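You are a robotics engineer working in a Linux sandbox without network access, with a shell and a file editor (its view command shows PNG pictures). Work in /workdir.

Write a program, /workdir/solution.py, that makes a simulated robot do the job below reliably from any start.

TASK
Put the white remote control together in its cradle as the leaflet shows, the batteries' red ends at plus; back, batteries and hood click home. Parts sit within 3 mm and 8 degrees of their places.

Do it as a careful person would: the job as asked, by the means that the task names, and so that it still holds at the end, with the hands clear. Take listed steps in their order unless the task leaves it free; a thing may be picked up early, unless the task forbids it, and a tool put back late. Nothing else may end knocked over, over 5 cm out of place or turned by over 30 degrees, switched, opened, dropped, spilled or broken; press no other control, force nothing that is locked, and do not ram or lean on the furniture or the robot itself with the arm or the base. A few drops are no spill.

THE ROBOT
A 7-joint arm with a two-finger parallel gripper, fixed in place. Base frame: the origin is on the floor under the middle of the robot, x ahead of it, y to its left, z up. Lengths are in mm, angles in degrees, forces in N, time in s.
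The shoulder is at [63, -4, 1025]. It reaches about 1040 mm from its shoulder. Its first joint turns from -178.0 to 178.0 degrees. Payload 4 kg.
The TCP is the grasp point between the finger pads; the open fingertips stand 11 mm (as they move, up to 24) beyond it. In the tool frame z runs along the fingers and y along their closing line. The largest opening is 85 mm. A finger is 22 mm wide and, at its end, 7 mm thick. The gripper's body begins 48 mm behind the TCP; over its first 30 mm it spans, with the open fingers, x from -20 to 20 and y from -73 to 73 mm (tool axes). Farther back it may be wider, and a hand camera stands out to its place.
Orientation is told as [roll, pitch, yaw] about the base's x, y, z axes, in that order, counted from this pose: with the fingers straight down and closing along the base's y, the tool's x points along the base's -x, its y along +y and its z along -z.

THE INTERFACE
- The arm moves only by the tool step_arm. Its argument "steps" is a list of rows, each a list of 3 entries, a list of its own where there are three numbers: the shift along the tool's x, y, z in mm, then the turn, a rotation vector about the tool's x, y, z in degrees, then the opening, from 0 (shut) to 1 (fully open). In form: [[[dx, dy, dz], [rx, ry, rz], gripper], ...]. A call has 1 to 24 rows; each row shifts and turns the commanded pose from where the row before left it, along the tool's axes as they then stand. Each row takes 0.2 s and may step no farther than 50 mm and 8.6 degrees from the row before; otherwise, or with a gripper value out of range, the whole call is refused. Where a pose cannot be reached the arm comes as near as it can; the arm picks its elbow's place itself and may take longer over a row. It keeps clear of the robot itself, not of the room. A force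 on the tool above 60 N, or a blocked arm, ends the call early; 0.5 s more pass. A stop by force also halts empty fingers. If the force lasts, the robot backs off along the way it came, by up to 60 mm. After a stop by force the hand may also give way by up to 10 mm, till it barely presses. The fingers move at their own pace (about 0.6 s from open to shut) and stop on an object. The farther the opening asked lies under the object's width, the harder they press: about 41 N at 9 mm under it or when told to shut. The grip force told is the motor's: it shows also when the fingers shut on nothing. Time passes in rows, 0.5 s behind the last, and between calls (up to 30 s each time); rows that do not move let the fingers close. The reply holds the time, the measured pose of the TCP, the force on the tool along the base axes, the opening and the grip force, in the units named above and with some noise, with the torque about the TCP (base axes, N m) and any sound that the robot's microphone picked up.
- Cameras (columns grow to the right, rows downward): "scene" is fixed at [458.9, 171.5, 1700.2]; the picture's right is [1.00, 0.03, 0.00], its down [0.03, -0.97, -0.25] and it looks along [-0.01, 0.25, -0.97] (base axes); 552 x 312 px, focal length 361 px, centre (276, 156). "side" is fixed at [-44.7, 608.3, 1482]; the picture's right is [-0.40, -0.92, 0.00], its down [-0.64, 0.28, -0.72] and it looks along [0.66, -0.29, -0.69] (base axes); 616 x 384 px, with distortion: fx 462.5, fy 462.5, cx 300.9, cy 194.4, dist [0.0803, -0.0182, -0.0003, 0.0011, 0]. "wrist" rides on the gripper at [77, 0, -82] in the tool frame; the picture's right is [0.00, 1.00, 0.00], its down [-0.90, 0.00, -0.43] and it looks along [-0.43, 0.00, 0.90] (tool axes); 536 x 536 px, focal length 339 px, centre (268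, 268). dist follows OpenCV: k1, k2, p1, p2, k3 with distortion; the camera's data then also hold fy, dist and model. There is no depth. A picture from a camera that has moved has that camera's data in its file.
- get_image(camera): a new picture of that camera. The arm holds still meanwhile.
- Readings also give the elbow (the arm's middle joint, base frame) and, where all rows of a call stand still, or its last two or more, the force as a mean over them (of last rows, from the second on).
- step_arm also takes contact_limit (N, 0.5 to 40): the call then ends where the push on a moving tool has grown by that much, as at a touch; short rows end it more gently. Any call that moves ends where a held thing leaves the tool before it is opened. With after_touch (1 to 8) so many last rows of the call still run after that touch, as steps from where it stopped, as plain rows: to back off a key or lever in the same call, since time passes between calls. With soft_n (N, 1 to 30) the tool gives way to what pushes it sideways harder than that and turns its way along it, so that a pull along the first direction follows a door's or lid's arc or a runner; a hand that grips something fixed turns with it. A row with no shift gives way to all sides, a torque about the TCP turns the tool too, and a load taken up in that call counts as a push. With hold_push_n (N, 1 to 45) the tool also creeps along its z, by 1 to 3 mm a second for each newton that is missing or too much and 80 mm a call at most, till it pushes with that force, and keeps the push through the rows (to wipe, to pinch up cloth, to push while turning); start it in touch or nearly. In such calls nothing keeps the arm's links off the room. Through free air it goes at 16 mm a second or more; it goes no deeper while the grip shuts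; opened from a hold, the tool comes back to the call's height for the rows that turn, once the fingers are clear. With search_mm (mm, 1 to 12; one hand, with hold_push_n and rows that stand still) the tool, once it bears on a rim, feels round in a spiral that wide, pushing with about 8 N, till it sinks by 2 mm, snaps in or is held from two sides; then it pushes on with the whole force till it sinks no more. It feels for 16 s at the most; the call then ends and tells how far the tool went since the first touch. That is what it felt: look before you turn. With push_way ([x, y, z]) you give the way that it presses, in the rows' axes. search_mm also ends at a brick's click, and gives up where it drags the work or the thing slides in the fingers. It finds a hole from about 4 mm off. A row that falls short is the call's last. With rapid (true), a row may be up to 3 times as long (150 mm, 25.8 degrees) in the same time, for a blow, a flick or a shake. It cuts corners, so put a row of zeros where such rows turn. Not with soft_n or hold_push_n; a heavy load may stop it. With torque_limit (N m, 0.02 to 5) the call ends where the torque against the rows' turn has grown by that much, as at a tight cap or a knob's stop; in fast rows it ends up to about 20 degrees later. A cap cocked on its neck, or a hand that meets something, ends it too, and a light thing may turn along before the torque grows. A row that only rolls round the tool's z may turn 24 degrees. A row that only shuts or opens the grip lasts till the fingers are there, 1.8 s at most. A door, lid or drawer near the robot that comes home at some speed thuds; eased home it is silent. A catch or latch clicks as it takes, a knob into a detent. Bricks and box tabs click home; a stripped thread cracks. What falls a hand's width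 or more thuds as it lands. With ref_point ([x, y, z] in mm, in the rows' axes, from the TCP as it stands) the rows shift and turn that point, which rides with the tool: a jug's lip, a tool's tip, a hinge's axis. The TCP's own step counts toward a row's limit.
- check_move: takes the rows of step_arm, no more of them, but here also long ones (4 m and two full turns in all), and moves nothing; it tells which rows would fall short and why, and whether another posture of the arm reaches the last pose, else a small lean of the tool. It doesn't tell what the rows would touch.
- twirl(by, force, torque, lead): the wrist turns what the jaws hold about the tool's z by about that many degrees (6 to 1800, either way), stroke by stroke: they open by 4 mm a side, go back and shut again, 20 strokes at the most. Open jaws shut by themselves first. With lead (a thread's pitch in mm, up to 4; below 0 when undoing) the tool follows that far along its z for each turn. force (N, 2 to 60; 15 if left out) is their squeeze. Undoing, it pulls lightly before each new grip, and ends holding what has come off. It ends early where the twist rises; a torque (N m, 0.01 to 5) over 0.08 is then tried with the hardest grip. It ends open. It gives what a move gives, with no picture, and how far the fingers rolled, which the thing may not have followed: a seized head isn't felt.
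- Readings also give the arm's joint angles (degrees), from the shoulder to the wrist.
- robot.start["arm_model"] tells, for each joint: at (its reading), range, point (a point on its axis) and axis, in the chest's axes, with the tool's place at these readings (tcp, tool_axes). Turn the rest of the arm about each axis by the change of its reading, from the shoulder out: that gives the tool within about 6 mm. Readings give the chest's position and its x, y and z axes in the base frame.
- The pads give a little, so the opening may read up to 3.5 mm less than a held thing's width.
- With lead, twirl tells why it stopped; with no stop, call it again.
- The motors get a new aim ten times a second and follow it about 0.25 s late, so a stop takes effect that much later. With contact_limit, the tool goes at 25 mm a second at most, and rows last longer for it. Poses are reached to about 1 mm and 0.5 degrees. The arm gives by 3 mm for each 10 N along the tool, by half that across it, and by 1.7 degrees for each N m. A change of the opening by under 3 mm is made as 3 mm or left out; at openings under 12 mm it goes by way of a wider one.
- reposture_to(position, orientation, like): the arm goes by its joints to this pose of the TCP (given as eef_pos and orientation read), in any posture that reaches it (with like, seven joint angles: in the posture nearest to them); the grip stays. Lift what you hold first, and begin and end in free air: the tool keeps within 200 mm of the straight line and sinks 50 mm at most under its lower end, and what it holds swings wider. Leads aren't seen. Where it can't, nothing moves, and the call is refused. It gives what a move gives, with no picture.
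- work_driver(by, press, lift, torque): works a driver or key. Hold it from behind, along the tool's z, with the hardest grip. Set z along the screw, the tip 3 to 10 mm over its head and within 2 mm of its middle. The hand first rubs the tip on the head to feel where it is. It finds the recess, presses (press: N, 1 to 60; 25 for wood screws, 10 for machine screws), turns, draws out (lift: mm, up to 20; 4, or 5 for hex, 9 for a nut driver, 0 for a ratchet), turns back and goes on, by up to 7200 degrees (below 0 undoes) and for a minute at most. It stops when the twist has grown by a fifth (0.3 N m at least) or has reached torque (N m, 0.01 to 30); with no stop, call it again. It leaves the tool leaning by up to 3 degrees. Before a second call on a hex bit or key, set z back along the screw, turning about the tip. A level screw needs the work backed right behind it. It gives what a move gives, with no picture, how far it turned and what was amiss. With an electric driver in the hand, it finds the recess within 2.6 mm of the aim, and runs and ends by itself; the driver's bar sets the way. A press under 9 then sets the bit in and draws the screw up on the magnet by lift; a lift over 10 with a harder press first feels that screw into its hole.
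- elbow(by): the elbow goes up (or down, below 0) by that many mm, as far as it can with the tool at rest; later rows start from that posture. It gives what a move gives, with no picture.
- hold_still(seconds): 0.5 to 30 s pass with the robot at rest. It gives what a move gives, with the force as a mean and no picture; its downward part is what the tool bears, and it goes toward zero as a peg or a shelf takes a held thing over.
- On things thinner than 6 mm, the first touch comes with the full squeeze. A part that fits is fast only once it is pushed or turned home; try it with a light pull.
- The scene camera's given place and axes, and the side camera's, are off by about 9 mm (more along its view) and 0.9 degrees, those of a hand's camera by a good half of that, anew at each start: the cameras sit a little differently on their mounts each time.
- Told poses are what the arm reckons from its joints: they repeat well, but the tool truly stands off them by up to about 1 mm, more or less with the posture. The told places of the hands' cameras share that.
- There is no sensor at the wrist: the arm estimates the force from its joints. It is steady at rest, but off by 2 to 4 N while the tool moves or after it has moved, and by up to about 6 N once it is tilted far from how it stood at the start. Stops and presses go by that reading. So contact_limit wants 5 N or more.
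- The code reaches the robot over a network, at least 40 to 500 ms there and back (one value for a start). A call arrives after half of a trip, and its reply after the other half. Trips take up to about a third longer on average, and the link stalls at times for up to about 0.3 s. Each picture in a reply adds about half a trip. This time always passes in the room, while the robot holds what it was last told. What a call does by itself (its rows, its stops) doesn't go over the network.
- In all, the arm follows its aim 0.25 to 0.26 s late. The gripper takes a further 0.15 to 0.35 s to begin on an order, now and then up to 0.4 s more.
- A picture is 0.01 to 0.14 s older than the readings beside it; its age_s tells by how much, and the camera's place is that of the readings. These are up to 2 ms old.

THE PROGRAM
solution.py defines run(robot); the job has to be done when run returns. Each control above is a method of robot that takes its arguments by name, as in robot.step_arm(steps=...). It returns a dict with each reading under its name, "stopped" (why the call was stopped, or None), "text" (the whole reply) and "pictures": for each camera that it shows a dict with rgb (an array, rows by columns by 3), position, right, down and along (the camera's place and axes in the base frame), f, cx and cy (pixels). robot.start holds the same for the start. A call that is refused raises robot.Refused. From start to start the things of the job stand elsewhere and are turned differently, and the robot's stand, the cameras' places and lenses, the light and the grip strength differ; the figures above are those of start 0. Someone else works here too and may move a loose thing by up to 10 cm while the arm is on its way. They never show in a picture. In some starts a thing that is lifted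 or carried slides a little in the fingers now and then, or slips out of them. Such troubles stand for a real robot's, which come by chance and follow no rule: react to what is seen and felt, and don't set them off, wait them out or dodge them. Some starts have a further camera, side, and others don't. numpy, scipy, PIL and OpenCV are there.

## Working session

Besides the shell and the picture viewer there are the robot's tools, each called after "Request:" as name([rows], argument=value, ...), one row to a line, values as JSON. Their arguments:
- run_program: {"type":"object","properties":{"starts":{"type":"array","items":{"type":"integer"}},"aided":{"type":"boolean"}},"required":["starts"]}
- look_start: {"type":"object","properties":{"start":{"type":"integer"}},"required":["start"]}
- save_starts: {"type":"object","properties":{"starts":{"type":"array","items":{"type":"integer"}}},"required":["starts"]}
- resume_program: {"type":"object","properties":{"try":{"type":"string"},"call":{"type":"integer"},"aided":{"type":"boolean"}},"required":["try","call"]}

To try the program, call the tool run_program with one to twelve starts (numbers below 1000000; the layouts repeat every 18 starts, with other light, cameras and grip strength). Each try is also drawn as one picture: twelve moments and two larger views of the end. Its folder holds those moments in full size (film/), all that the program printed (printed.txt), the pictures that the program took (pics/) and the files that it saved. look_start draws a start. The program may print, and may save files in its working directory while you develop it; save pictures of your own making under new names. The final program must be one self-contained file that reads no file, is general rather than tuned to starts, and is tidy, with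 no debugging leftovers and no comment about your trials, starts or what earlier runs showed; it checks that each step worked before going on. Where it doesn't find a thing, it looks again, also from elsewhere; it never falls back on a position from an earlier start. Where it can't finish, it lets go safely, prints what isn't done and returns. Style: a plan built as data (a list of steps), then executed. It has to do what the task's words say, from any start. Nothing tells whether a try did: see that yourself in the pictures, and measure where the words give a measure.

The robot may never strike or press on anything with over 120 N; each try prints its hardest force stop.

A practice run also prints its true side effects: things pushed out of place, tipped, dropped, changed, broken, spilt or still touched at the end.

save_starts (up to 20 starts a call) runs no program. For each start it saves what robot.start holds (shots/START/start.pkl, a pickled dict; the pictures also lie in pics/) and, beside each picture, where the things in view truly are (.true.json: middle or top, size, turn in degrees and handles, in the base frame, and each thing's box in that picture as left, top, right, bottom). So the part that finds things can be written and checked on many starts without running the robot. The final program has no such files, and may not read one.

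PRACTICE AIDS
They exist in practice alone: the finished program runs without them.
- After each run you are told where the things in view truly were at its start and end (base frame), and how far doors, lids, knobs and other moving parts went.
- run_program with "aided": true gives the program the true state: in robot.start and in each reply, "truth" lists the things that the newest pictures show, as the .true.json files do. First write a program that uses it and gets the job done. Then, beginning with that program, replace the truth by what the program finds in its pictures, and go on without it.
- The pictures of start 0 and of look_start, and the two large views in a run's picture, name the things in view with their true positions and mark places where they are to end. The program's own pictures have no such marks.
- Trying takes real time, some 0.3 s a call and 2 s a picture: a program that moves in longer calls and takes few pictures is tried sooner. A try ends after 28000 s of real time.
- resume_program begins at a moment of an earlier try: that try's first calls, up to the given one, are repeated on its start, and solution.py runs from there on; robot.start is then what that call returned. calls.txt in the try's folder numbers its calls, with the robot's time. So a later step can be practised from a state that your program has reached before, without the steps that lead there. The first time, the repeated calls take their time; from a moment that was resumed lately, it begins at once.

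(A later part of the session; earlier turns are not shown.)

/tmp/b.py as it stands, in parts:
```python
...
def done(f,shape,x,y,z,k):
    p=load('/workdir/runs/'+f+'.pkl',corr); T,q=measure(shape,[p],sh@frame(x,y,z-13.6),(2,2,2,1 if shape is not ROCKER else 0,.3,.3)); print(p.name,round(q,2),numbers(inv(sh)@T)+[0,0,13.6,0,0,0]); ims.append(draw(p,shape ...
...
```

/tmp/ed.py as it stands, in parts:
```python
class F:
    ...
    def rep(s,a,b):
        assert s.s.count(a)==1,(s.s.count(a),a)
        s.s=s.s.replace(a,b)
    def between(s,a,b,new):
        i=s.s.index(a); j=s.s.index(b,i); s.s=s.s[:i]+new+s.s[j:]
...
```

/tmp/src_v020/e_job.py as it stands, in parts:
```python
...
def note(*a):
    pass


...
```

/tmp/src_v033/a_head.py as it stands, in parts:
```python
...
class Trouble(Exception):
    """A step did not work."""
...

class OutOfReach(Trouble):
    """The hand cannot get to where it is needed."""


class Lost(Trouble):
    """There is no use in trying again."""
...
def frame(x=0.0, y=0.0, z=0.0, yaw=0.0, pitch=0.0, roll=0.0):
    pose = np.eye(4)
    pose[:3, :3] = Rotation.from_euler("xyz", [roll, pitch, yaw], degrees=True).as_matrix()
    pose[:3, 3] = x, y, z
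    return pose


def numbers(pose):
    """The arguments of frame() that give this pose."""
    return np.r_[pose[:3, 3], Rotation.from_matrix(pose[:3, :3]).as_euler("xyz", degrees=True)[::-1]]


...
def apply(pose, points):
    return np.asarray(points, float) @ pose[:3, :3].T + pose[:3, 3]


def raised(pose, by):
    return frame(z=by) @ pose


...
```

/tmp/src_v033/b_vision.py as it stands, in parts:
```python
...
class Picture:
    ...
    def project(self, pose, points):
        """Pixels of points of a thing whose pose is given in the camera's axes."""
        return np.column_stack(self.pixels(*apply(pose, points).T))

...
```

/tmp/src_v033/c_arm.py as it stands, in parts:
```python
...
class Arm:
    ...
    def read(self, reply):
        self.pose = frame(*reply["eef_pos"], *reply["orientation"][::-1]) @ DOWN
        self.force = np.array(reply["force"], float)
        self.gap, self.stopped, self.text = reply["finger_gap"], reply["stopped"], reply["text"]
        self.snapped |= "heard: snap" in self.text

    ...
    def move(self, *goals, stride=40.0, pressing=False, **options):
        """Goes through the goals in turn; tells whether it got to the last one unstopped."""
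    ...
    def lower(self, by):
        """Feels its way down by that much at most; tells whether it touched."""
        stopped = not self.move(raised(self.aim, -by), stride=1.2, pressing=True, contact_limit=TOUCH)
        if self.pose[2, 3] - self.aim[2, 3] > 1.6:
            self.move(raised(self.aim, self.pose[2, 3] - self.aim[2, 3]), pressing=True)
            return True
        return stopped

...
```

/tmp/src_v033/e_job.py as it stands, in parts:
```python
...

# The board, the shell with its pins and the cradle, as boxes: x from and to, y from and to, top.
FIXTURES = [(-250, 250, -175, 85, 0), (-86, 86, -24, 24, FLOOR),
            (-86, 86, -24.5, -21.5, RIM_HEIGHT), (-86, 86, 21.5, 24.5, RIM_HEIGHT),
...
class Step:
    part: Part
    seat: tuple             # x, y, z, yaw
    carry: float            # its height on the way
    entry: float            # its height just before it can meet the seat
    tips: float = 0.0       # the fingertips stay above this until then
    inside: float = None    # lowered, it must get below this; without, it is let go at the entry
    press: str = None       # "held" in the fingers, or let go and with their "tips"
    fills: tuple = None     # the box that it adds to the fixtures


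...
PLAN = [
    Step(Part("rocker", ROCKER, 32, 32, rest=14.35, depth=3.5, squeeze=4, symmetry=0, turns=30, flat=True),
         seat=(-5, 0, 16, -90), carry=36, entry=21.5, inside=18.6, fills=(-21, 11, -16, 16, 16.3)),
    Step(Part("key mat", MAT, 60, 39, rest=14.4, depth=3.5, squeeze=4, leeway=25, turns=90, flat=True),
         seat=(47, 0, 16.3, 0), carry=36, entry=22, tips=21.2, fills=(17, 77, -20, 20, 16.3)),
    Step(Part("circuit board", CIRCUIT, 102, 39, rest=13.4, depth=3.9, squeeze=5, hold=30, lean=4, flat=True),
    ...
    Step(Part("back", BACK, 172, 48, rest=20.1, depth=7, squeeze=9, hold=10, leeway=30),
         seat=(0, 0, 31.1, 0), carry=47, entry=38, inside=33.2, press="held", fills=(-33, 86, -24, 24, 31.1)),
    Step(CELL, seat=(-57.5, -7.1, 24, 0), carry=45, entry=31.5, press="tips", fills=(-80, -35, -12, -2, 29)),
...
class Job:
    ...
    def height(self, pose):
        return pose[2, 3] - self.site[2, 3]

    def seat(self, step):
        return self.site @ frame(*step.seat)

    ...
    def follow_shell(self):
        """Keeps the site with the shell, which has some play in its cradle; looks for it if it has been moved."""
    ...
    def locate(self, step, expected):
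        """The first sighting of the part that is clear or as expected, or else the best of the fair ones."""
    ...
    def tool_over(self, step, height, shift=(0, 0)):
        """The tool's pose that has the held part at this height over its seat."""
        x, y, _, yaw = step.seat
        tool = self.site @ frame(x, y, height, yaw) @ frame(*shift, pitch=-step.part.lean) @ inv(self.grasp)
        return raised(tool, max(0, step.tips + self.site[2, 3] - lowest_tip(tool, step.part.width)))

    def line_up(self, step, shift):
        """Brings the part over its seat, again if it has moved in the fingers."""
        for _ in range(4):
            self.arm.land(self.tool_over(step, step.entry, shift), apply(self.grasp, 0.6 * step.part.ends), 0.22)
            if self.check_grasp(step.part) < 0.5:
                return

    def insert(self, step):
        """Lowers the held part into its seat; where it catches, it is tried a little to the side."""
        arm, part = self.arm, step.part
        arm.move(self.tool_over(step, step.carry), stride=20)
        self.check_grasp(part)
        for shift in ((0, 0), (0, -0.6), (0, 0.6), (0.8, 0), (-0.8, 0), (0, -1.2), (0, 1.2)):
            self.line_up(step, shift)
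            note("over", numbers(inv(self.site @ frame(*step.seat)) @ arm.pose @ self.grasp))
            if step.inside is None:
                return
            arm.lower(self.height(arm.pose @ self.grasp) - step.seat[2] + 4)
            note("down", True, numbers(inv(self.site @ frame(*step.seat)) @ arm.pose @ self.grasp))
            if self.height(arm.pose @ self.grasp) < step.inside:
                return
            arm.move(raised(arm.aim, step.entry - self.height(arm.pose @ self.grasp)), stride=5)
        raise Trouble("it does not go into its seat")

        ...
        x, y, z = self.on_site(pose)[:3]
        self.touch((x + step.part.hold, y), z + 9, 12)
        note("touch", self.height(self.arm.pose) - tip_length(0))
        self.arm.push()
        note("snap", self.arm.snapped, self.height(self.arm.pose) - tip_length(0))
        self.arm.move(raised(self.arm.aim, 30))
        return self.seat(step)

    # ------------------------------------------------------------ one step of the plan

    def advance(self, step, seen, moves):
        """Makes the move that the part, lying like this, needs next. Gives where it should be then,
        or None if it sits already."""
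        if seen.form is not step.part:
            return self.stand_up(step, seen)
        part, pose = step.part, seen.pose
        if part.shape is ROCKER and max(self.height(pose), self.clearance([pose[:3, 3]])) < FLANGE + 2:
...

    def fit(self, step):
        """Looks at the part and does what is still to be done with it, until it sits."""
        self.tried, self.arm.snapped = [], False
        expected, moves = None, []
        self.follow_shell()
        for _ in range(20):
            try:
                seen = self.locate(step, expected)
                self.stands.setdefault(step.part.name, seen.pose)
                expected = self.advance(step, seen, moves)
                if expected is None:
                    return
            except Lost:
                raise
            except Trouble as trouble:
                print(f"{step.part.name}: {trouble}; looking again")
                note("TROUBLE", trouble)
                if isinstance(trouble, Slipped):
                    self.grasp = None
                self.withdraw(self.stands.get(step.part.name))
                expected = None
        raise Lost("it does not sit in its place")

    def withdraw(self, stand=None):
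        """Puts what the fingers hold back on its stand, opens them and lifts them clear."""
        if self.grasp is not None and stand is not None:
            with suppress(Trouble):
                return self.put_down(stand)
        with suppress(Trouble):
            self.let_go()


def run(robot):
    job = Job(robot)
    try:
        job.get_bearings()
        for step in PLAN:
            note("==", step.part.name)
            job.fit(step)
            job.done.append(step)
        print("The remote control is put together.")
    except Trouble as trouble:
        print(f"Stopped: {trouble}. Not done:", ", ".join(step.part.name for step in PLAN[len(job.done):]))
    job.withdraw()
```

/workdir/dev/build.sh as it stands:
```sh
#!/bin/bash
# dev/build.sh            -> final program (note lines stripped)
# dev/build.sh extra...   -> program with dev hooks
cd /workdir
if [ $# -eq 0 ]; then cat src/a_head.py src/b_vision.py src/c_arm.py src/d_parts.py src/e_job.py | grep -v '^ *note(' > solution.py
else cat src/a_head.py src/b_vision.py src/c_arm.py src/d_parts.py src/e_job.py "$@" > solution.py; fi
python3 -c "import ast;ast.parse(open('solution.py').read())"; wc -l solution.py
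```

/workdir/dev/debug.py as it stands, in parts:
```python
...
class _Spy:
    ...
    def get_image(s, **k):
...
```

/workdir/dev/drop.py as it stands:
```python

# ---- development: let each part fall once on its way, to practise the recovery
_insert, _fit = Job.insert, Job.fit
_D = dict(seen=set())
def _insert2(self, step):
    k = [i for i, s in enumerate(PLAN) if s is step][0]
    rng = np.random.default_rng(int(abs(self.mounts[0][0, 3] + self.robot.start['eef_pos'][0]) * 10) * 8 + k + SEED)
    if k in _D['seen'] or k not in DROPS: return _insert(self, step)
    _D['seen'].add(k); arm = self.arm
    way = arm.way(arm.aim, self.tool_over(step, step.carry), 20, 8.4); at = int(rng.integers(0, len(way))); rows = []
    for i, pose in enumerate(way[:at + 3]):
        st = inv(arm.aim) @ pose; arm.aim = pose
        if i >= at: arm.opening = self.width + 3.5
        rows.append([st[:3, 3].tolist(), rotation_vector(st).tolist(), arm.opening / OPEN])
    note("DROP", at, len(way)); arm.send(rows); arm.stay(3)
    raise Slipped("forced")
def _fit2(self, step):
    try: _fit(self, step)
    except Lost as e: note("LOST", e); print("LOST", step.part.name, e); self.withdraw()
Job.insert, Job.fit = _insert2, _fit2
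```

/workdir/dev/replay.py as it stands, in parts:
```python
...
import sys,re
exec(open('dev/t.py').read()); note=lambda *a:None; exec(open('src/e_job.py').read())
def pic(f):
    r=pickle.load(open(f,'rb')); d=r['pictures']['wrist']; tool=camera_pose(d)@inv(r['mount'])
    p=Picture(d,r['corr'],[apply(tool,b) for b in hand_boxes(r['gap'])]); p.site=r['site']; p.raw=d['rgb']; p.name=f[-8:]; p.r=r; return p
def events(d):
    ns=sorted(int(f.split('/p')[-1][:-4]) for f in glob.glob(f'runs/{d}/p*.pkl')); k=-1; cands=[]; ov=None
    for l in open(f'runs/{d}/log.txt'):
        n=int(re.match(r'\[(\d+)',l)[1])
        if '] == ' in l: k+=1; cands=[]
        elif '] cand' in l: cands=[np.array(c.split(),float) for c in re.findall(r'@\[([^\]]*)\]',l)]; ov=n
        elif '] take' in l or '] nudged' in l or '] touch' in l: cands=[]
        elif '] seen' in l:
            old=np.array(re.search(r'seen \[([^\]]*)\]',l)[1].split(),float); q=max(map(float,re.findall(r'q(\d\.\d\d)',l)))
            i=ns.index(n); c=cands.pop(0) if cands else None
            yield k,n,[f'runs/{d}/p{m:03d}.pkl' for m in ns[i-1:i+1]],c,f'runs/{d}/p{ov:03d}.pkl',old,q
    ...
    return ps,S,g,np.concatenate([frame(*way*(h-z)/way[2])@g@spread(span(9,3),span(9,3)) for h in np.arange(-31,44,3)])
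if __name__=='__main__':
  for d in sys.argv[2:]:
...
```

```bash
cd /workdir && cat dev/t.py | head -20; cat > /tmp/crop.py <<'E'
import sys
exec(open('dev/replay.py').read().split("if __name__")[0])
def crop(f,pt,half=24,size=400):
    p=pic(f); c=p.project(inv(p.camera)@p.site,np.array([pt],float))[0]
    z=apply(inv(p.camera)@p.site,[pt])[0,2]; r=half*p.focal[0]/z
    M=np.array([[size/2/r,0,size/2-c[0]*size/2/r],[0,size/2/r,size/2-c[1]*size/2/r]])
    im=cv2.warpAffine(np.uint8(p.raw),M,(size,size),flags=cv2.INTER_CUBIC)
    cv2.putText(im,f[-16:],(4,16),0,.5,(255,255,0),1); return im
def sheet(ims,cols=4):
    while len(ims)%cols: ims.append(ims[0]*0)
    cv2.imwrite('/tmp/m.png',np.vstack([np.hstack(ims[i:i+cols]) for i in range(0,len(ims),cols)])[...,::-1])
def files(d,lo,hi): return [f for f in sorted(glob.glob(f'runs/{d}/p*.pkl'),key=lambda f:int(f.split('/p')[-1][:-4])) if lo<=int(f.split('/p')[-1][:-4])<=hi]
E
cat > /tmp/c1.py <<'E'
exec(open('/tmp/crop.py').read())
d='034_start2002'
fs=files(d,30,45)[:2]+files(d,260,273)+files(d,378,392)[:1]
def seatpics(d):
    for k,n,f,c,ov,old,q in events(d):
        if k==3 and c is None: return f
fs+=seatpics('034_start2001')+seatpics('034_start2004')+seatpics('034_start2005')
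sheet([crop(f,(83,0,20)) for f in fs[:12]])
E
python3 /tmp/c1.py
```

```text
import sys,pickle,glob,time,os,json
sys.path.insert(0,'/workdir/dev')
from vis import grid
for f in sorted(glob.glob('/workdir/src/[a-d]_*.py')): exec(open(f).read())
np.set_printoptions(suppress=True,linewidth=200,precision=2)
MOUNT=np.array([[0,-.9033,-.429,77],[1,0,0,0],[0,-.429,.9033,-82],[0,0,0,1.]])
def hand_blockers(gap):
    inner,tip=gap/2-.3,tip_length(gap)
    boxes=[[(12.5,inner,inner+9,tip+1),(12.5,inner,inner+20,tip-40)],[(15,inner+6,inner+32,tip-40),(20,0,80,-58)]]
    return [np.array([(sx*x,side*y,z) for x,*ys,z in box for y in ys for sx in(-1,1)]) for box in boxes for side in(-1,1)]
def load(f,corr=np.eye(4)):
    r=pickle.load(open(f,'rb')); d=r['pictures']['wrist']; gap=r['gap'] if 'gap' in r else r['last']['finger_gap']
    tool=camera_pose(d)@inv(MOUNT)
    p=Picture(d,corr,[apply(tool,b) for b in hand_blockers(gap)]); p.r=r; p.name=os.path.basename(f)[:-4]; p.tool=tool; p.raw=d['rgb']; return p
def draw(p,shape=None,pose=None,k=3,half=None,mask=False,txt=''):
    im=cv2.resize(np.ascontiguousarray(p.raw[:,:,::-1]),None,fx=k,fy=k,interpolation=cv2.INTER_CUBIC)
    if mask:
        c,_=cv2.findContours(cv2.resize(p.free,None,fx=k,fy=k,interpolation=0),cv2.RETR_LIST,1); cv2.drawContours(im,c,-1,(255,0,255),1)
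    if shape is not None:
        L=inv(p.camera)@pose; al=[]
```

View /tmp/m.png

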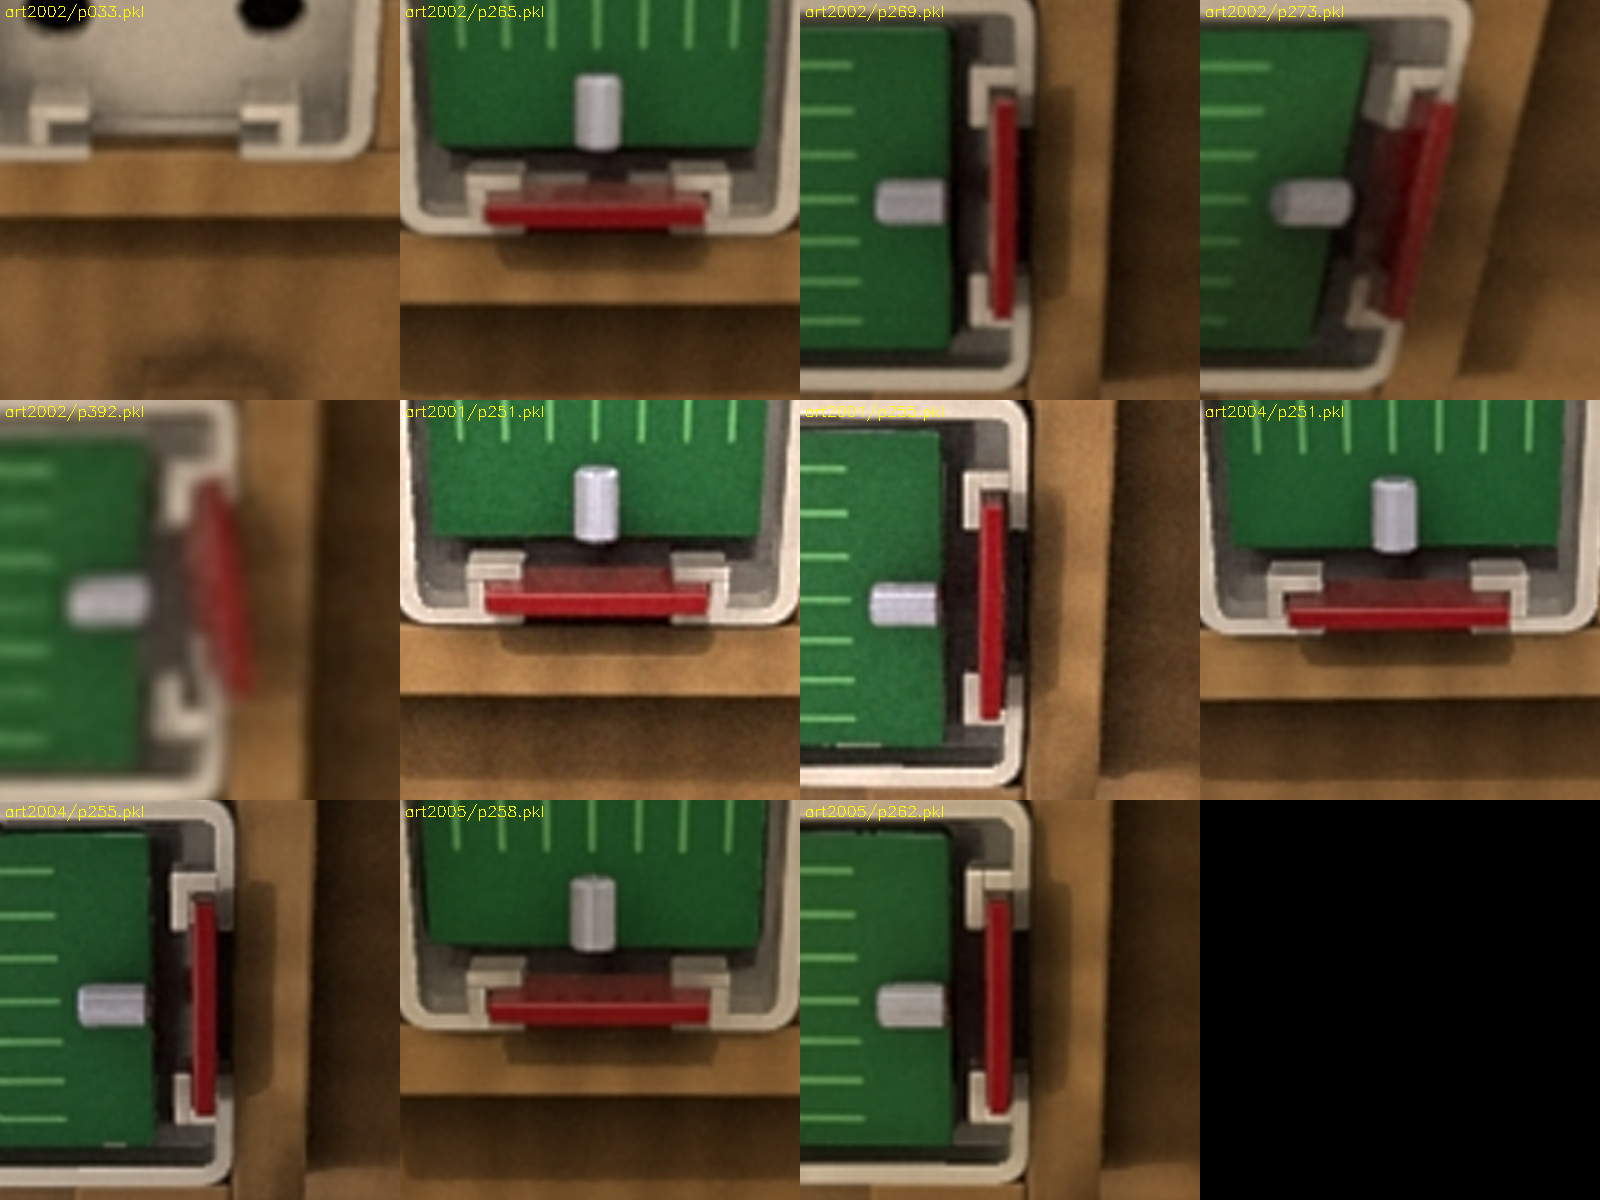

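```bash
cd /workdir && cat dev/resume.py; cat > /tmp/sn.py <<'E'
    def show(tag):
        for cam in ('wrist', 'side', 'scene'):
            if cam not in ('wrist', 'scene') and not _HAS_SIDE: continue
            r = robot._r.get_image(camera=cam) if hasattr(robot, '_r') else robot.get_image(camera=cam)
            for t in r.get('truth', []):
                if 'window' in t['name']:
                    print(tag, cam, apply(inv(job.site), t['centre']), {k: v for k, v in t.items() if k not in ('name', 'centre', 'box')}); return
        print(tag, 'unseen')
E
grep -h "down True" runs/034_*/log.txt | wc -l; for d in runs/034_* runs/021_* runs/020_*; do awk -v d=$d '/== window/{p=1} /== battery/{p=0} p&&/== back/{b=1} p&&!b&&/seen/{w=$0; sub(/.*seen \[ */,"",w); split(w,a," "); wx=a[1]} p&&b&&/follow/{w=$0; sub(/.*follow \[ */,"",w); split(w,a," "); fx=a[1]} p&&b&&/over/{w=$0; sub(/.*over \[ */,"",w); split(w,a," "); ox=a[1]} p&&b&&/down/&&n++<4{w=$0; sub(/.*down [A-Za-z]* \[ */,"",w); split(w,a," "); l=l sprintf(" (x%.1f z%.1f)",ox,a[3])} END{printf "%s wx %.1f %s\n",substr(d,6),wx-fx,l}' $d/log.txt; done
```

```text
"""python3 dev/resume.py RUN PIC snippet.py [opening] -> solution.py that restores the job as at picture PIC"""
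import sys,pickle,os,subprocess,numpy as np
run,pic,snip=sys.argv[1:4]
r=pickle.load(open(f'runs/{run}/p{int(pic):03d}.pkl','rb'))
f=f'runs/{run}/start.pkl'
st=pickle.load(open(f if os.path.exists(f) else f"shots/{int(run.split('start')[1])%18}/start.pkl",'rb'))
L=lambda x: None if x is None else np.asarray(x).tolist()
state=dict(site=L(r['site']),corr=L(r['corr']),mount=L(r['mount']),grasp=L(r['grasp']),step=r['step'],
  model={k:L(v) for k,v in st['arm_model'].items()},chest=L(st['chest position']),opening=float(sys.argv[4]) if len(sys.argv)>4 else None)
code=f'''
_STATE={state!r}
def _run(robot):
    robot.start=dict(robot.start); robot.start['arm_model']=_STATE['model']; robot.start['chest position']=_STATE['chest']
    job=Job.__new__(Job); _J['job']=job; _J['base']=1
    robot.start['pictures']={{'wrist':dict(right=[1,0,0],down=[0,1,0],along=[0,0,1],position=[0,0,0])}}
    _init(job,robot); arm=job.arm
    job.mounts=[np.array(_STATE['mount'])]*9; job.site=np.array(_STATE['site']); job.correction=np.array(_STATE['corr'])
    job.grasp=None if _STATE['grasp'] is None else np.array(_STATE['grasp']); job.done=PLAN[:_STATE['step']]; step=PLAN[min(_STATE['step'],7)]
    if _STATE['opening'] is not None: arm.opening=_STATE['opening']
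'''+''.join('    '+l for l in open(snip))
open('/tmp/tail.py','w').write(code); subprocess.run(['dev/build.sh','dev/debug.py','/tmp/tail.py'])
199
034_start1018 wx 82.0  (x0.4 z1.9)
034_start2000 wx 82.6  (x0.0 z1.6)
034_start2001 wx 82.6  (x-0.0 z1.4)
034_start2002 wx 83.1  (x-0.4 z3.4) (x-0.3 z4.1) (x-0.0 z4.2) (x0.8 z4.2)
034_start2003 wx 82.7  (x-0.0 z1.4)
034_start2004 wx 82.8  (x0.0 z1.8)
034_start2005 wx 82.4  (x-0.2 z1.6)
034_start2006 wx 82.2  (x0.1 z1.3)
034_start2007 wx 82.7  (x0.1 z1.4)
034_start2008 wx 82.3  (x0.2 z1.4)
034_start2009 wx 83.0  (x0.0 z3.2) (x0.2 z1.5)
034_start2010 wx 82.1  (x-0.1 z1.3)
021_start1001 wx 82.4  (x0.1 z1.5)
021_start1002 wx 82.5  (x-0.1 z1.7)
021_start1003 wx 0.0 
021_start1004 wx 82.5  (x0.2 z1.9)
021_start1005 wx 82.3  (x-0.2 z2.0)
021_start1006 wx 82.7  (x0.3 z1.1)
021_start1007 wx 0.0 
021_start1008 wx 82.0  (x-0.3 z1.4)
021_start1009 wx 82.3  (x-0.1 z1.4)
021_start1010 wx 82.4  (x-0.0 z1.4)
021_start1011 wx 82.8  (x0.3 z1.6)
021_start1012 wx 82.5  (x0.3 z1.4)
020_start0 wx 82.7  (x0.2 z1.7)
020_start10 wx 82.6  (x0.0 z1.4)
020_start101 wx 82.9  (x0.1 z1.8)
020_start13 wx 82.7  (x-0.1 z2.8) (x-0.0 z2.9) (x-0.1 z1.6)
020_start15 wx 83.0  (x-0.2 z2.6) (x-0.2 z1.5)
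020_start16 wx 82.4  (x0.0 z1.6)
020_start17 wx 82.8  (x0.2 z1.4)
020_start202 wx 83.0  (x-0.1 z3.0) (x0.2 z3.1) (x0.1 z1.6)
020_start8 wx 82.3  (x-0.1 z1.4)
020_start9 wx 82.7  (x0.1 z1.7)
```

```bash
cd /workdir && cat > /tmp/sn.py <<'E'
job.width = 48
for x in XS:
    job.line_up(step, (x, 0))
    over = numbers(inv(job.seat(step)) @ arm.pose @ job.grasp)
    arm.lower(job.height(arm.pose @ job.grasp) - step.seat[2] + 4)
    print('x', x, 'over', over[:2], 'down', numbers(inv(job.seat(step)) @ arm.pose @ job.grasp), arm.force)
    arm.move(raised(arm.aim, step.entry - job.height(arm.pose @ job.grasp)), stride=5)
E
(echo "XS = [0.8, 0.5, 1.2, 1.6, 0.25, 0, -0.3]"; cat /tmp/sn.py) > /tmp/sn1.py; python3 dev/resume.py 034_start2002 305 /tmp/sn1.py 39; awk '/== back/{p=1} p' runs/034_start1018/log.txt | grep held | head -3
```

```text
1285 solution.py
[316|316] held [ 0.16  0.1  -0.17  0.03 -0.26  0.  ] q0.96 q0.94 q0.84
[319|320] held [-0.01 -0.05 -3.33  0.05 -1.42 -0.05] q0.97 q0.77 q0.74
[327|327] held [ 0.02  0.01 -0.26 -0.02 -0.15 -0.01] q0.97 q0.97 q0.83
```

Request:
resume_program(try="034_start2002", call=305, aided=true)

```text
start 2002: the program ran to its end; ended at 444 s after 88 calls; force stops 0; side effects: rc back is still touched; picture: runs/035_start2002/film.png
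truly, at the start (base frame, mm): round blue rocker middle [191.0, 460.0, 785.0], turned -45.0 degrees; black key mat middle [251.0, 400.0, 785.0], turned -45.0 degrees; green circuit board middle [286.0, 520.0, 789.0], turned -45.0 degrees; red window middle [516.0, 290.0, 788.0], turned -45.0 degrees; back shell middle [431.0, 226.0, 787.0], turned -45.0 degrees; yellow battery middle [544.0, 226.0, 785.0], turned -45.0 degrees; yellow battery middle [580.0, 262.0, 785.0], turned -45.0 degrees; white battery hood middle [318.0, 332.0, 784.0], turned -45.0 degrees; front shell middle [414.0, 385.0, 791.0], turned -45.0 degrees; thick cradle board middle [382.0, 354.0, 766.0], turned -45.0 degrees
truly, at the end (base frame, mm): round blue rocker middle [409.0, 389.0, 787.0], turned -50.0 degrees; black key mat middle [448.0, 353.0, 787.0], turned -45.0 degrees; green circuit board middle [432.0, 368.0, 794.0], turned -45.0 degrees; red window middle [472.0, 328.0, 794.0], turned -45.0 degrees; back shell middle [413.0, 386.0, 804.0], turned -45.0 degrees; yellow battery middle [544.0, 226.0, 785.0], turned -45.0 degrees; yellow battery middle [580.0, 262.0, 785.0], turned -45.0 degrees; white battery hood middle [318.0, 332.0, 784.0], turned -45.0 degrees; front shell middle [413.0, 386.0, 791.0], turned -45.0 degrees; thick cradle board middle [382.0, 354.0, 766.0], turned -45.0 degrees; remote leaflet middle [584.0, 543.0, 873.0], turned -46.0 degrees; blue bottle cap middle [691.0, 675.0, 898.0], turned -135.0 degrees
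truly, parts that move: wipe pack lid turns from 0 (shut) to 150 (open) degrees: -0 at the start, -0 to -0 on the way, -0 at the end
x 0.8 over [ 0.76 -0.03] down [0.66 0.35 1.76 0.08 0.13 0.11] [1.2 0.2 1.3]
x 0.5 over [ 0.4  -0.08] down [0.73 0.29 1.68 0.08 0.15 0.03] [-0.8 -0.5  2.5]
x 1.2 over [1.1  0.07] down [ 0.93  0.24  1.59  0.08  0.15 -0.03] [ 0.7 -0.5  1.5]
x 1.6 over [1.52 0.08] down [ 0.86  0.45  1.78  0.07  0.15 -0.07] [ 0.1 -1.   1.4]
x 0.25 over [0.44 0.09] down [ 0.46  0.33  2.33 -0.13  0.35  0.09] [-0.4  0.6  2.9]
x 0 over [-0.33 -0.27] down [-0.07  0.33  3.05  0.06 -0.04  0.  ] [-0.1 -0.9  1.9]
x -0.3 over [-0.3   0.14] down [-0.82 -0.07  1.91  0.15  0.56  0.22] [ 1.6 -0.6  2.2]
```

```bash
cd /workdir && (echo "XS = [0.5, 0.9, 1.3, 1.7, 0, -0.5, -1.0, 0.5]"; cat /tmp/sn.py) > /tmp/sn1.py; python3 dev/resume.py 034_start1018 327 /tmp/sn1.py 39
```

```text
1285 solution.py
```

Request:
resume_program(try="034_start1018", call=327, aided=true)

```text
start 1018: the program ran to its end; ended at 446 s after 117 calls; force stops 0; side effects: rc back is still touched; picture: runs/036_start1018/film.png
truly, at the start (base frame, mm): round blue rocker middle [155.0, 636.0, 785.0], turned -45.0 degrees; black key mat middle [216.0, 576.0, 785.0], turned -45.0 degrees; green circuit board middle [251.0, 697.0, 789.0], turned -45.0 degrees; red window middle [481.0, 467.0, 788.0], turned -45.0 degrees; back shell middle [396.0, 403.0, 787.0], turned -45.0 degrees; yellow battery middle [509.0, 403.0, 785.0], turned -45.0 degrees; yellow battery middle [544.0, 439.0, 785.0], turned -45.0 degrees; white battery hood middle [283.0, 509.0, 784.0], turned -45.0 degrees
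truly, at the end (base frame, mm): round blue rocker middle [374.0, 565.0, 787.0], turned -46.0 degrees; black key mat middle [411.0, 529.0, 787.0], turned -46.0 degrees; green circuit board middle [396.0, 545.0, 794.0], turned -44.0 degrees; red window middle [436.0, 504.0, 794.0], turned -45.0 degrees; back shell middle [378.0, 562.0, 804.0], turned -45.0 degrees; yellow battery middle [509.0, 403.0, 785.0], turned -45.0 degrees; yellow battery middle [544.0, 439.0, 785.0], turned -45.0 degrees; white battery hood middle [283.0, 509.0, 784.0], turned -45.0 degrees; front shell middle [378.0, 562.0, 791.0], turned -45.0 degrees; thick cradle board middle [346.0, 530.0, 766.0], turned -45.0 degrees; remote leaflet middle [547.0, 711.0, 873.0], turned -44.0 degrees; frosted bottle middle [655.0, 852.0, 821.0], turned -135.0 degrees; blue bottle cap middle [655.0, 852.0, 898.0], turned -135.0 degrees
truly, parts that move: wipe pack lid turns from 0 (shut) to 150 (open) degrees: -0 at the start, -0 to -0 on the way, -0 at the end
x 0.5 over [ 0.6 -0.2] down [0.29 0.62 1.81 0.02 0.16 0.35] [ 0.2 -0.1  1.2]
x 0.9 over [ 0.88 -0.06] down [ 0.36  0.41  1.59  0.13  0.15 -0.05] [-0.3 -0.9  0.7]
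x 1.3 over [ 1.38 -0.1 ] down [ 1.14  0.65  1.69  0.04  0.16 -0.05] [-0.8 -0.2  0.9]
x 1.7 over [1.5  0.03] down [ 1.25  0.21  1.71  0.05  0.13 -0.03] [-1.6  0.   1. ]
x 0 over [0.26 0.04] down [-0.13  0.1   3.07  0.03 -0.52  0.24] [-0.9 -1.9  2.2]
x -0.5 over [-0.52 -0.28] down [-0.41  0.53  3.22 -0.07 -0.26  0.12] [0.8 0.7 0.2]
x -1.0 over [-1.17 -0.04] down [-0.48  0.56  3.22 -0.11 -0.5   0.26] [-0.4 -0.9  1.9]
x 0.5 over [ 0.57 -0.15] down [ 0.19  0.49  1.8   0.12  0.08 -0.08] [1.2 0.2 2.4]
```

```bash
cd /workdir && for s in 1018 2003; do echo "-- $s"; awk '/TROUBLE the part slipped/{p=1} /== hood/{p=0} p' runs/034_start$s/log.txt | grep -E "seen|take|TROUBLE|grip" | cut -c1-120 | head -16; done; cat > /tmp/c1.py <<'E'
exec(open('/tmp/crop.py').read())
ims=[]
for d,lo in (('034_start1018',506),('034_start2003',432)):
    ev=[e for e in events(d) if e[1]>lo][0]
    ims+=[crop(f,ev[5][:3],50) for f in ev[2]]
sheet(ims)
E
python3 /tmp/c1.py
```

```text
-- 1018
[506|511] TROUBLE the part slipped out of the fingers
[523|528] seen [142.63  24.25   5.27   0.38  -0.16  -0.  ] q0.98 s0.99 
[523|528] take [ 0.  -0.  -3.8  0.   0.   0. ] 0.00 3.80 True
[528|533] TROUBLE the fingers met something on their way down
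[546|553] seen [142.47  24.35   5.38   0.47   0.3    0.  ] q1.00 s0.99 
[546|553] take [ 0.  -0.  -3.8 -0.   0.  -0. ] 0.00 3.80 True
[551|558] TROUBLE the fingers met something on their way down
[569|576] seen [142.55  24.31   5.24   0.43  -0.16  -0.  ] q1.00 s0.99 
[569|576] take [-2.5 -0.  -3.8  0.   0.  -0. ] 3.65 3.80 True
[574|582] TROUBLE the fingers met something on their way down
[592|600] seen [142.63  24.29   5.07   0.47  -0.16  -0.  ] q1.00 s0.99 
[592|600] take [  0.    0.   -3.8 -90.    0.    0. ] 5.00 3.80 False
[600|611] grip [-0.23 -0.21  0.48 -0.02  0.1  -0.16] 44.40
[623|632] seen [205.4   29.23  11.43   0.06  -0.21   0.  ] q0.99 s0.99 
[623|632] take [-0.   0.  -3.8 -0.   0.  -0. ] 0.00 3.80 True
[634|645] grip [ 0.12 -0.07 -0.64 -0.12  0.01  0.1 ] 10.00
-- 2003
[432|432] TROUBLE the part slipped out of the fingers
[449|449] seen [149.62 -14.79   4.25  -0.11  -0.28  -0.  ] q0.99 s0.99 
[449|449] take [ 0.  -0.  -3.8 -0.   0.  -0. ] 0.00 3.80 True
[453|453] TROUBLE the fingers met something on their way down
[471|471] seen [149.49 -14.71   4.92  -0.06  -0.22   0.  ] q1.00 s0.99 
[471|471] take [ 0.  -0.  -3.8 -0.   0.  -0. ] 0.00 3.80 True
[475|475] TROUBLE the fingers met something on their way down
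[493|494] seen [149.37 -14.78   4.82  -0.09   0.08  -0.  ] q1.00 s1.00 
[493|494] take [-2.5 -0.  -3.8  0.   0.  -0. ] 3.65 3.80 True
[497|498] TROUBLE the fingers met something on their way down
[515|518] seen [149.66 -14.79   4.6   -0.02  -0.18  -0.  ] q1.00 s1.00 
[515|518] take [ -0.    0.   -3.8 -90.    0.    0. ] 5.00 3.80 False
[529|535] grip [ 0.03 -0.11  0.18 -0.12 -0.   -0.08] 44.50
[552|556] seen [204.84  30.87  10.39   0.12  -0.49  -0.  ] q0.98 s0.99 
[552|556] take [-0.  -0.  -3.8 -0.   0.  -0. ] 0.00 3.80 True
[563|568] grip [-0.2  -0.12 -0.17  0.04 -0.11  0.  ] 10.10
```

View /tmp/m.png

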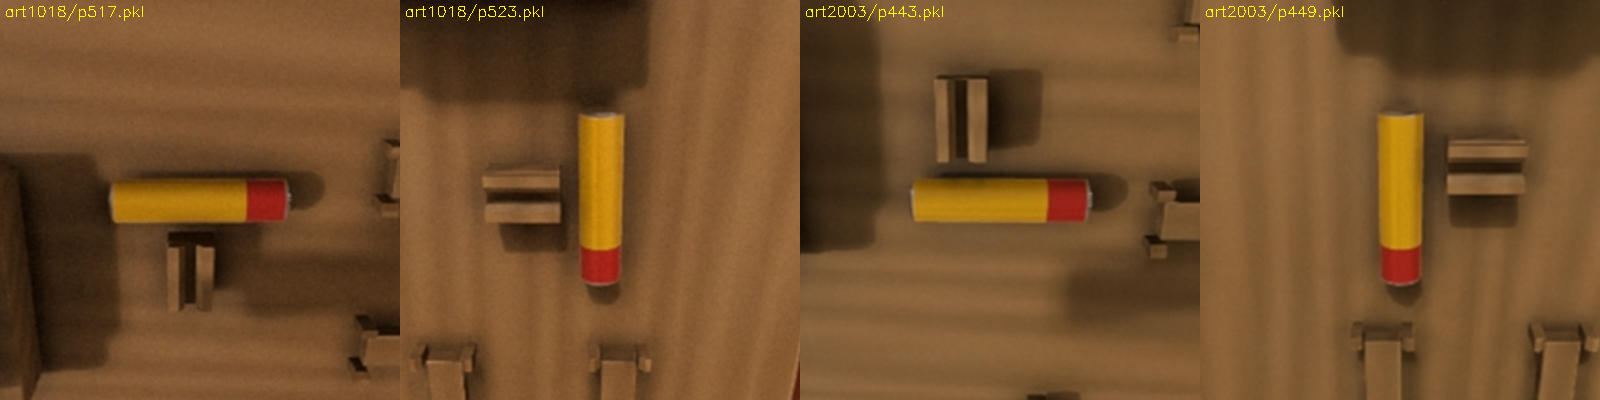

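```bash
cd /workdir && python3 - <<'E'
exec(open('/tmp/ed.py').read())
with F('a_head.py') as f:
    f.rep('''class OutOfReach(Trouble):''','''class Blocked(Trouble):
    """The held part does not go into its seat."""


class OutOfReach(Trouble):''')
with F('e_job.py') as f:
    f.rep('''# The board, the shell with its pins and the cradle, as boxes: x from and to, y from and to, top.
FIXTURES = [(-250, 250, -175, 85, 0), (-86''','''# The board, the window's stand, the shell with its pins and the cradle: x from and to, y from and to, top.
FIXTURES = [(-250, 250, -175, 85, 0), (134, 146, -5, 15, 13), (-86''')
    f.rep('''    tips: float = 0.0       # the fingertips stay above this until then
''','''    tips: float = 0.0       # the fingertips stay above this until then
    ahead: float = 0.0      # it comes down that far ahead of its seat, to pass what stands up there
''')
    f.rep('''carry=47, entry=38, inside=33.2, press="held", fills=(-33, 86, -24, 24, 31.1)),''',
          '''carry=47, entry=38, ahead=0.8, inside=33.2, press="held",
         fills=(-33, 86, -24, 24, 31.1)),''')
    f.rep('''        tool = self.site @ frame(x, y, height, yaw) @ frame(*shift, pitch=-step.part.lean) @ inv(self.grasp)
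''','''        over = self.site @ frame(x + step.ahead, y, height, yaw)
        tool = over @ frame(*shift, pitch=-step.part.lean) @ inv(self.grasp)
''')
    f.rep('raise Trouble("it does not go into its seat")','raise Blocked("it does not go into its seat")')
    f.between('''    def fit(self, step):''','''    def withdraw(''','''    def fit(self, step, expected):
        """Looks at the part and does what is still to be done with it, until it sits."""
        self.tried, self.arm.snapped, moves = [], False, []
        self.follow_shell()
        for _ in range(20):
            try:
                seen = self.locate(step, expected)
                self.stands.setdefault(step.part.name, seen.pose)
                expected = self.advance(step, seen, moves)
                if expected is None:
                    return
            except Lost:
                raise
            except Trouble as trouble:
                print(f"{step.part.name}: {trouble}; looking again")
                note("TROUBLE", trouble)
                if isinstance(trouble, Slipped):
                    self.grasp = None
                self.withdraw(self.stands.get(step.part.name))
                if isinstance(trouble, Blocked):
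                    raise
                expected = None
        raise Lost("it does not sit in its place")

    def execute(self, plan):
        """Does the steps in order. Where a part is blocked, the step before it is checked again."""
        expected, chances = None, 5
        while len(self.done) < len(plan):
            step = plan[len(self.done)]
            note("==", step.part.name)
            try:
                self.fit(step, expected)
                self.done.append(step)
                expected = None
            except Blocked:
                if not chances:
                    raise
                expected, chances = self.seat(self.done.pop()) if self.done else None, chances - 1

''')
    f.between('''        for step in PLAN:
            note("==",''','''        print("The remote''','''        job.execute(PLAN)
''')
    f.rep('# ------------------------------------------------------------ one step of the plan','# ------------------------------------------------------------ carrying out the plan')
s=open('dev/drop.py').read()
s=s.replace('def _fit2(self, step):\n    try: _fit(self, step)','def _fit2(self, step, expected):\n    try: _fit(self, step, expected)')
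open('dev/drop.py','w').write(s)
E
awk 'length>120{print FILENAME": "FNR}' src/*.py | head; grep -n -A5 "^FIXTURES" src/e_job.py
cat > /tmp/sn1.py <<'E'
job.stands['window'] = job.site @ frame(140.4, 4.7, 19.5, -90)
try: job.execute(PLAN[:5]); print('done')
except Trouble as t: print('stop', t)
E
python3 dev/resume.py 034_start2002 392 /tmp/sn1.py
```

```text
src/e_job.py: 254
src/e_job.py: 351
src/e_job.py: 404
15:FIXTURES = [(-250, 250, -175, 85, 0), (134, 146, -5, 15, 13), (-86, 86, -24, 24, FLOOR),
16-            (-86, 86, -24.5, -21.5, RIM_HEIGHT), (-86, 86, 21.5, 24.5, RIM_HEIGHT),
17-            (-86.5, -83.5, -24, 24, RIM_HEIGHT), (79, 86.5, -24, 24, RIM_HEIGHT),
18-            (10, 14, -17, -13, 22), (10, 14, 13, 17, 22),
19-            (-95, -86, -32, 32, 18.6), (-95, -66, -32, -24, 18.6), (-95, -66, 24, 32, 18.6),
20-            (86, 95, -32, 32, 18.6), (66, 95, -32, -24, 18.6), (66, 95, 24, 32, 18.6), (-12, 12, 24, 32, 18.6)]
1300 solution.py
```

Request:
resume_program(try="034_start2002", call=392, aided=true)

```text
start 2002: the program ran to its end; ended at 1157 s after 615 calls; force stops 0; side effects: none; picture: runs/037_start2002/film.png
truly, at the start (base frame, mm): round blue rocker middle [191.0, 460.0, 785.0], turned -45.0 degrees; black key mat middle [251.0, 400.0, 785.0], turned -45.0 degrees; green circuit board middle [286.0, 520.0, 789.0], turned -45.0 degrees; red window middle [516.0, 290.0, 788.0], turned -45.0 degrees; back shell middle [431.0, 226.0, 787.0], turned -45.0 degrees; yellow battery middle [544.0, 226.0, 785.0], turned -45.0 degrees; yellow battery middle [580.0, 262.0, 785.0], turned -45.0 degrees; white battery hood middle [318.0, 332.0, 784.0], turned -45.0 degrees; front shell middle [414.0, 385.0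, 791.0], turned -45.0 degrees; thick cradle board middle [382.0, 354.0, 766.0], turned -45.0 degrees
truly, at the end (base frame, mm): round blue rocker middle [402.0, 390.0, 795.0], turned 33.0 degrees; black key mat middle [439.0, 352.0, 791.0], turned -47.0 degrees; green circuit board middle [426.0, 369.0, 799.0], turned -46.0 degrees; red window middle [516.0, 289.0, 788.0], turned -45.0 degrees; back shell middle [427.0, 227.0, 787.0], turned -45.0 degrees; yellow battery middle [540.0, 226.0, 785.0], turned -45.0 degrees; yellow battery middle [576.0, 261.0, 785.0], turned -46.0 degrees; white battery hood middle [314.0, 334.0, 784.0], turned -46.0 degrees; front shell middle [407.0, 387.0, 799.0], turned -47.0 degrees; thick cradle board middle [379.0, 354.0, 766.0], turned -45.0 degrees; remote leaflet middle [584.0, 543.0, 873.0], turned -46.0 degrees; blue bottle cap middle [691.0, 675.0, 898.0], turned -135.0 degrees
truly, parts that move: wipe pack lid turns from 0 (shut) to 150 (open) degrees: -0 at the start, -0 to -0 on the way, -0 at the end
back: it does not go into its seat; looking again
window: the fingers did not close on it; looking again
window: it does not go into its seat; looking again
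circuit board: the part slipped out of the fingers; looking again
circuit board: the fingers did not close on it; looking again
circuit board: the fingers met something on their way down; looking again
circuit board: the fingers met something on their way down; looking again
circuit board: the fingers met something on their way down; looking again
circuit board: the fingers met something on their way down; looking again
circuit board: the fingers met something on their way down; looking again
circuit board: the fingers met something on their way down; looking again
circuit board: the fingers met something on their way down; looking again
circuit board: the fingers met something on their way down; looking again
circuit board: the fingers met something on their way down; looking again
circuit board: the fingers met something on their way down; looking again
circuit board: the fingers met something on their way down; looking again
circuit board: the fingers did not close on it; looking again
stop it does not sit in its place
```

```bash
cd /workdir && d=$(ls -d runs/0*_start2002 | tail -1); echo $d; grep -E "==|seen|take|down|TROUBLE|snap|T red" $d/log.txt | cut -c1-130 | head -50
```

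```text
runs/037_start2002
[0|0] == back
[4|445]       T red window [83.6  1.5 18.4] yaw 10.20 tilt 1 [12.4 24.4]
[16|457] seen [ 125.68 -100.23   20.05    0.18    0.06    0.36] q1.00 s0.80 
[16|457] take [10.  0. -7. -0.  0.  0.] 0.00 7.00 True
[37|483] down True [ 1.29  0.85  4.51  0.12 -0.12  0.06]
[49|496] down True [ 0.65 -0.    3.75  0.05 -0.51 -0.01]
[57|505] down True [ 0.22  0.03  3.61 -0.06 -0.71  0.03]
[65|514] down True [ 1.54  0.91  4.22 -0.05 -0.17 -0.15]
[77|527] down True [ 0.5   0.27  3.76  0.14 -0.48 -0.01]
[95|547] down True [ 0.68 -0.24  3.9  -0.07 -0.39 -0.16]
[115|569] down True [ 1.39  1.37  4.07  0.08 -0.39  0.01]
[116|570] TROUBLE it does not go into its seat
[125|582] == window
[130|588]       T red window [85.   0.3 18.4] yaw 10.10 tilt 1 [12.4 24.4]
[138|597] seen [ 84.48   0.92  26.82 -79.57   3.89  -1.75] q0.95 s0.96 
[138|597] take [ 0.  -0.  -3.8 -0.   0.   0. ] 0.00 3.80 True
[151|613] TROUBLE the fingers did not close on it
[157|619]       T red window [83.3  0.9 18.4] yaw 11.10 tilt 1 [12.4 25.4]
[165|629] seen [ 84.18   0.61  26.01 -79.02   2.72  -2.61] q0.98 s0.96 
[165|629] take [-0.   0.  -3.8 -0.   0.  -0. ] 0.00 3.80 True
[179|647]       T red window [83.3 -0.5 35.4] yaw 11.10 tilt 4 [29.4 42.4]
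[188|656]       T red window [82.6  0.2 27.4] yaw 0.10 tilt 0 [21.4 33.4]
[189|658] down True [-0.55 -0.14  6.26  0.   -0.04 -0.  ]
[198|668] down True [-0.2  -0.36  6.56  0.   -0.04 -0.  ]
[208|679] down True [-0.41  0.85  6.46  0.   -0.04 -0.  ]
[216|688] down True [ 0.65  0.07  6.26  0.   -0.04 -0.  ]
[228|701] down True [-0.98  0.14  6.46  0.   -0.04 -0.  ]
[237|710] down True [-0.48 -2.16  5.06  0.1   0.16 -0.1 ]
[246|720] down True [-0.63  1.09  6.26  0.11 -0.04  0.1 ]
[247|721] TROUBLE it does not go into its seat
[257|734] == circuit board
[261|737]       T red window [140.6   4.6  12.4] yaw 0.10 tilt 30 [ 6.4 18.4]
[269|744] seen [ 26.7   12.58  25.84 -12.66   1.65  -0.47] q0.93 s0.97 
[269|744] take [20.   -0.   -3.52 -0.    4.   -0.  ] 1.27 3.87 True
[274|751] TROUBLE the part slipped out of the fingers
[288|766] seen [ 26.78  12.77  25.96 -12.71   1.84   0.24] q0.96 s0.97 
[288|766] take [30.   -0.   -3.73  0.   -2.   -0.  ] 1.80 3.90 True
[296|777] TROUBLE the fingers did not close on it
[310|794] seen [20.94  4.49 24.38 -8.43  2.85  8.06] q0.95 s0.95 
[310|794] take [-35.     0.    -3.55   0.     4.    -0.  ] 10.50 3.90 False
[315|800] TROUBLE the fingers met something on their way down
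[329|815] seen [20.18  1.9  24.08 -6.81  2.64  7.83] q0.94 s0.95 
[343|832] seen [21.09  0.91 25.1  -6.38  0.21 -0.2 ] q0.94 s0.97 
[360|852] seen [15.81 -7.63 25.04 -9.16  0.22  0.1 ] q0.92 s0.96 
[360|852] take [30.    0.   -3.55 -0.    4.   -0.  ] 0.00 3.90 True
[364|857] TROUBLE the fingers met something on their way down
[378|872] seen [15.93 -7.47 25.12 -9.14  0.29 -0.05] q0.92 s0.98 
[378|872] take [27.5  -0.   -3.55 -0.    4.   -0.  ] 3.65 3.90 True
[383|878] TROUBLE the fingers met something on their way down
[397|893] seen [15.69 -9.14 25.3  -9.9   0.34  0.15] q0.92 s0.96 
```

```bash
cd /workdir && sed -n '/^\[165/,/^\[189/p' runs/037_start2002/log.txt | cut -c1-130; grep follow runs/037_start2002/log.txt; cat > /tmp/c1.py <<'E'
exec(open('/tmp/crop.py').read())
d='037_start2002'
sheet([crop(f,(83,0,20)) for f in files(d,131,138)]+[crop(f,(60,0,20),70) for f in files(d,179,179)+files(d,258,261)])
E
python3 /tmp/c1.py
```

```text
[165|629] seen [ 84.18   0.61  26.01 -79.02   2.72  -2.61] q0.98 s0.96 
[165|629] take [-0.   0.  -3.8 -0.   0.  -0. ] 0.00 3.80 True
[176|644] grip [-0.38  0.57  0.45  0.82 -0.16  0.08] 2.90
[179|647]       T round blue rocker [-5.8  3.6 23.4] yaw 1.10 tilt 3 [19.4 27.4]
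[179|647]       T black key mat [45.8  0.2 26.4] yaw -2.90 tilt 3 [21.4 31.4]
[179|647]       T green circuit board [24.6  1.5 31.4] yaw -0.90 tilt 3 [25.4 37.4]
[179|647]       T red window [83.3 -0.5 35.4] yaw 11.10 tilt 4 [29.4 42.4]
[179|647]       T back shell [ 121.7 -102.2   11.4] yaw 0.10 tilt 0 [ 4.4 18.4]
[179|647]       T yellow battery [202.1 -22.9   9.4] yaw 0.10 tilt 0 [ 4.4 14.4]
[179|647]       T yellow battery [202.7  27.3   9.4] yaw -0.90 tilt 0 [ 4.4 14.4]
[179|647]       T white battery hood [ -33.9 -106.7    8.4] yaw -0.90 tilt 0 [ 4.4 12.4]
[179|647]       T front shell [-0.9  2.9 27.4] yaw -2.90 tilt 3 [17.4 38.4]
[179|647]       T thick cradle board [ -2.2 -46.6  -9.6] yaw 0.10 tilt 0 [-35.6  17.4]
[182|650]       T round blue rocker [-4.4 20.6 23.4] yaw -9.90 tilt 4 [18.4 28.4]
[182|650]       T black key mat [45.1  7.9 26.4] yaw -13.90 tilt 4 [20.4 32.4]
[182|650]       T green circuit board [24.6 12.9 31.4] yaw -11.90 tilt 4 [24.4 38.4]
[182|650]       T front shell [-0.2 19.2 27.4] yaw -12.90 tilt 4 [16.4 39.4]
[188|656]       T round blue rocker [-5.1 21.3 20.4] yaw -10.90 tilt 2 [17.4 24.4]
[188|656]       T black key mat [43.7  9.4 18.4] yaw -13.90 tilt 0 [15.4 22.4]
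[188|656]       T green circuit board [24.6 14.3 26.4] yaw -11.90 tilt 2 [21.4 31.4]
[188|656]       T red window [82.6  0.2 27.4] yaw 0.10 tilt 0 [21.4 33.4]
[188|656]       T front shell [-0.9 21.3 22.4] yaw -13.90 tilt 0 [17.4 28.4]
[188|656] over [ 0.15  0.14  7.86  0.   -0.04 -0.  ]
[189|658] down True [-0.55 -0.14  6.26  0.   -0.04 -0.  ]
[4|445] follow [-0.69  0.43  0.05  0.06] 1.00
[130|588] follow [ 0.31 -0.73  0.01  0.02] 1.00
[261|737] follow [-0.74  1.81  0.01 -0.26] 0.60
```

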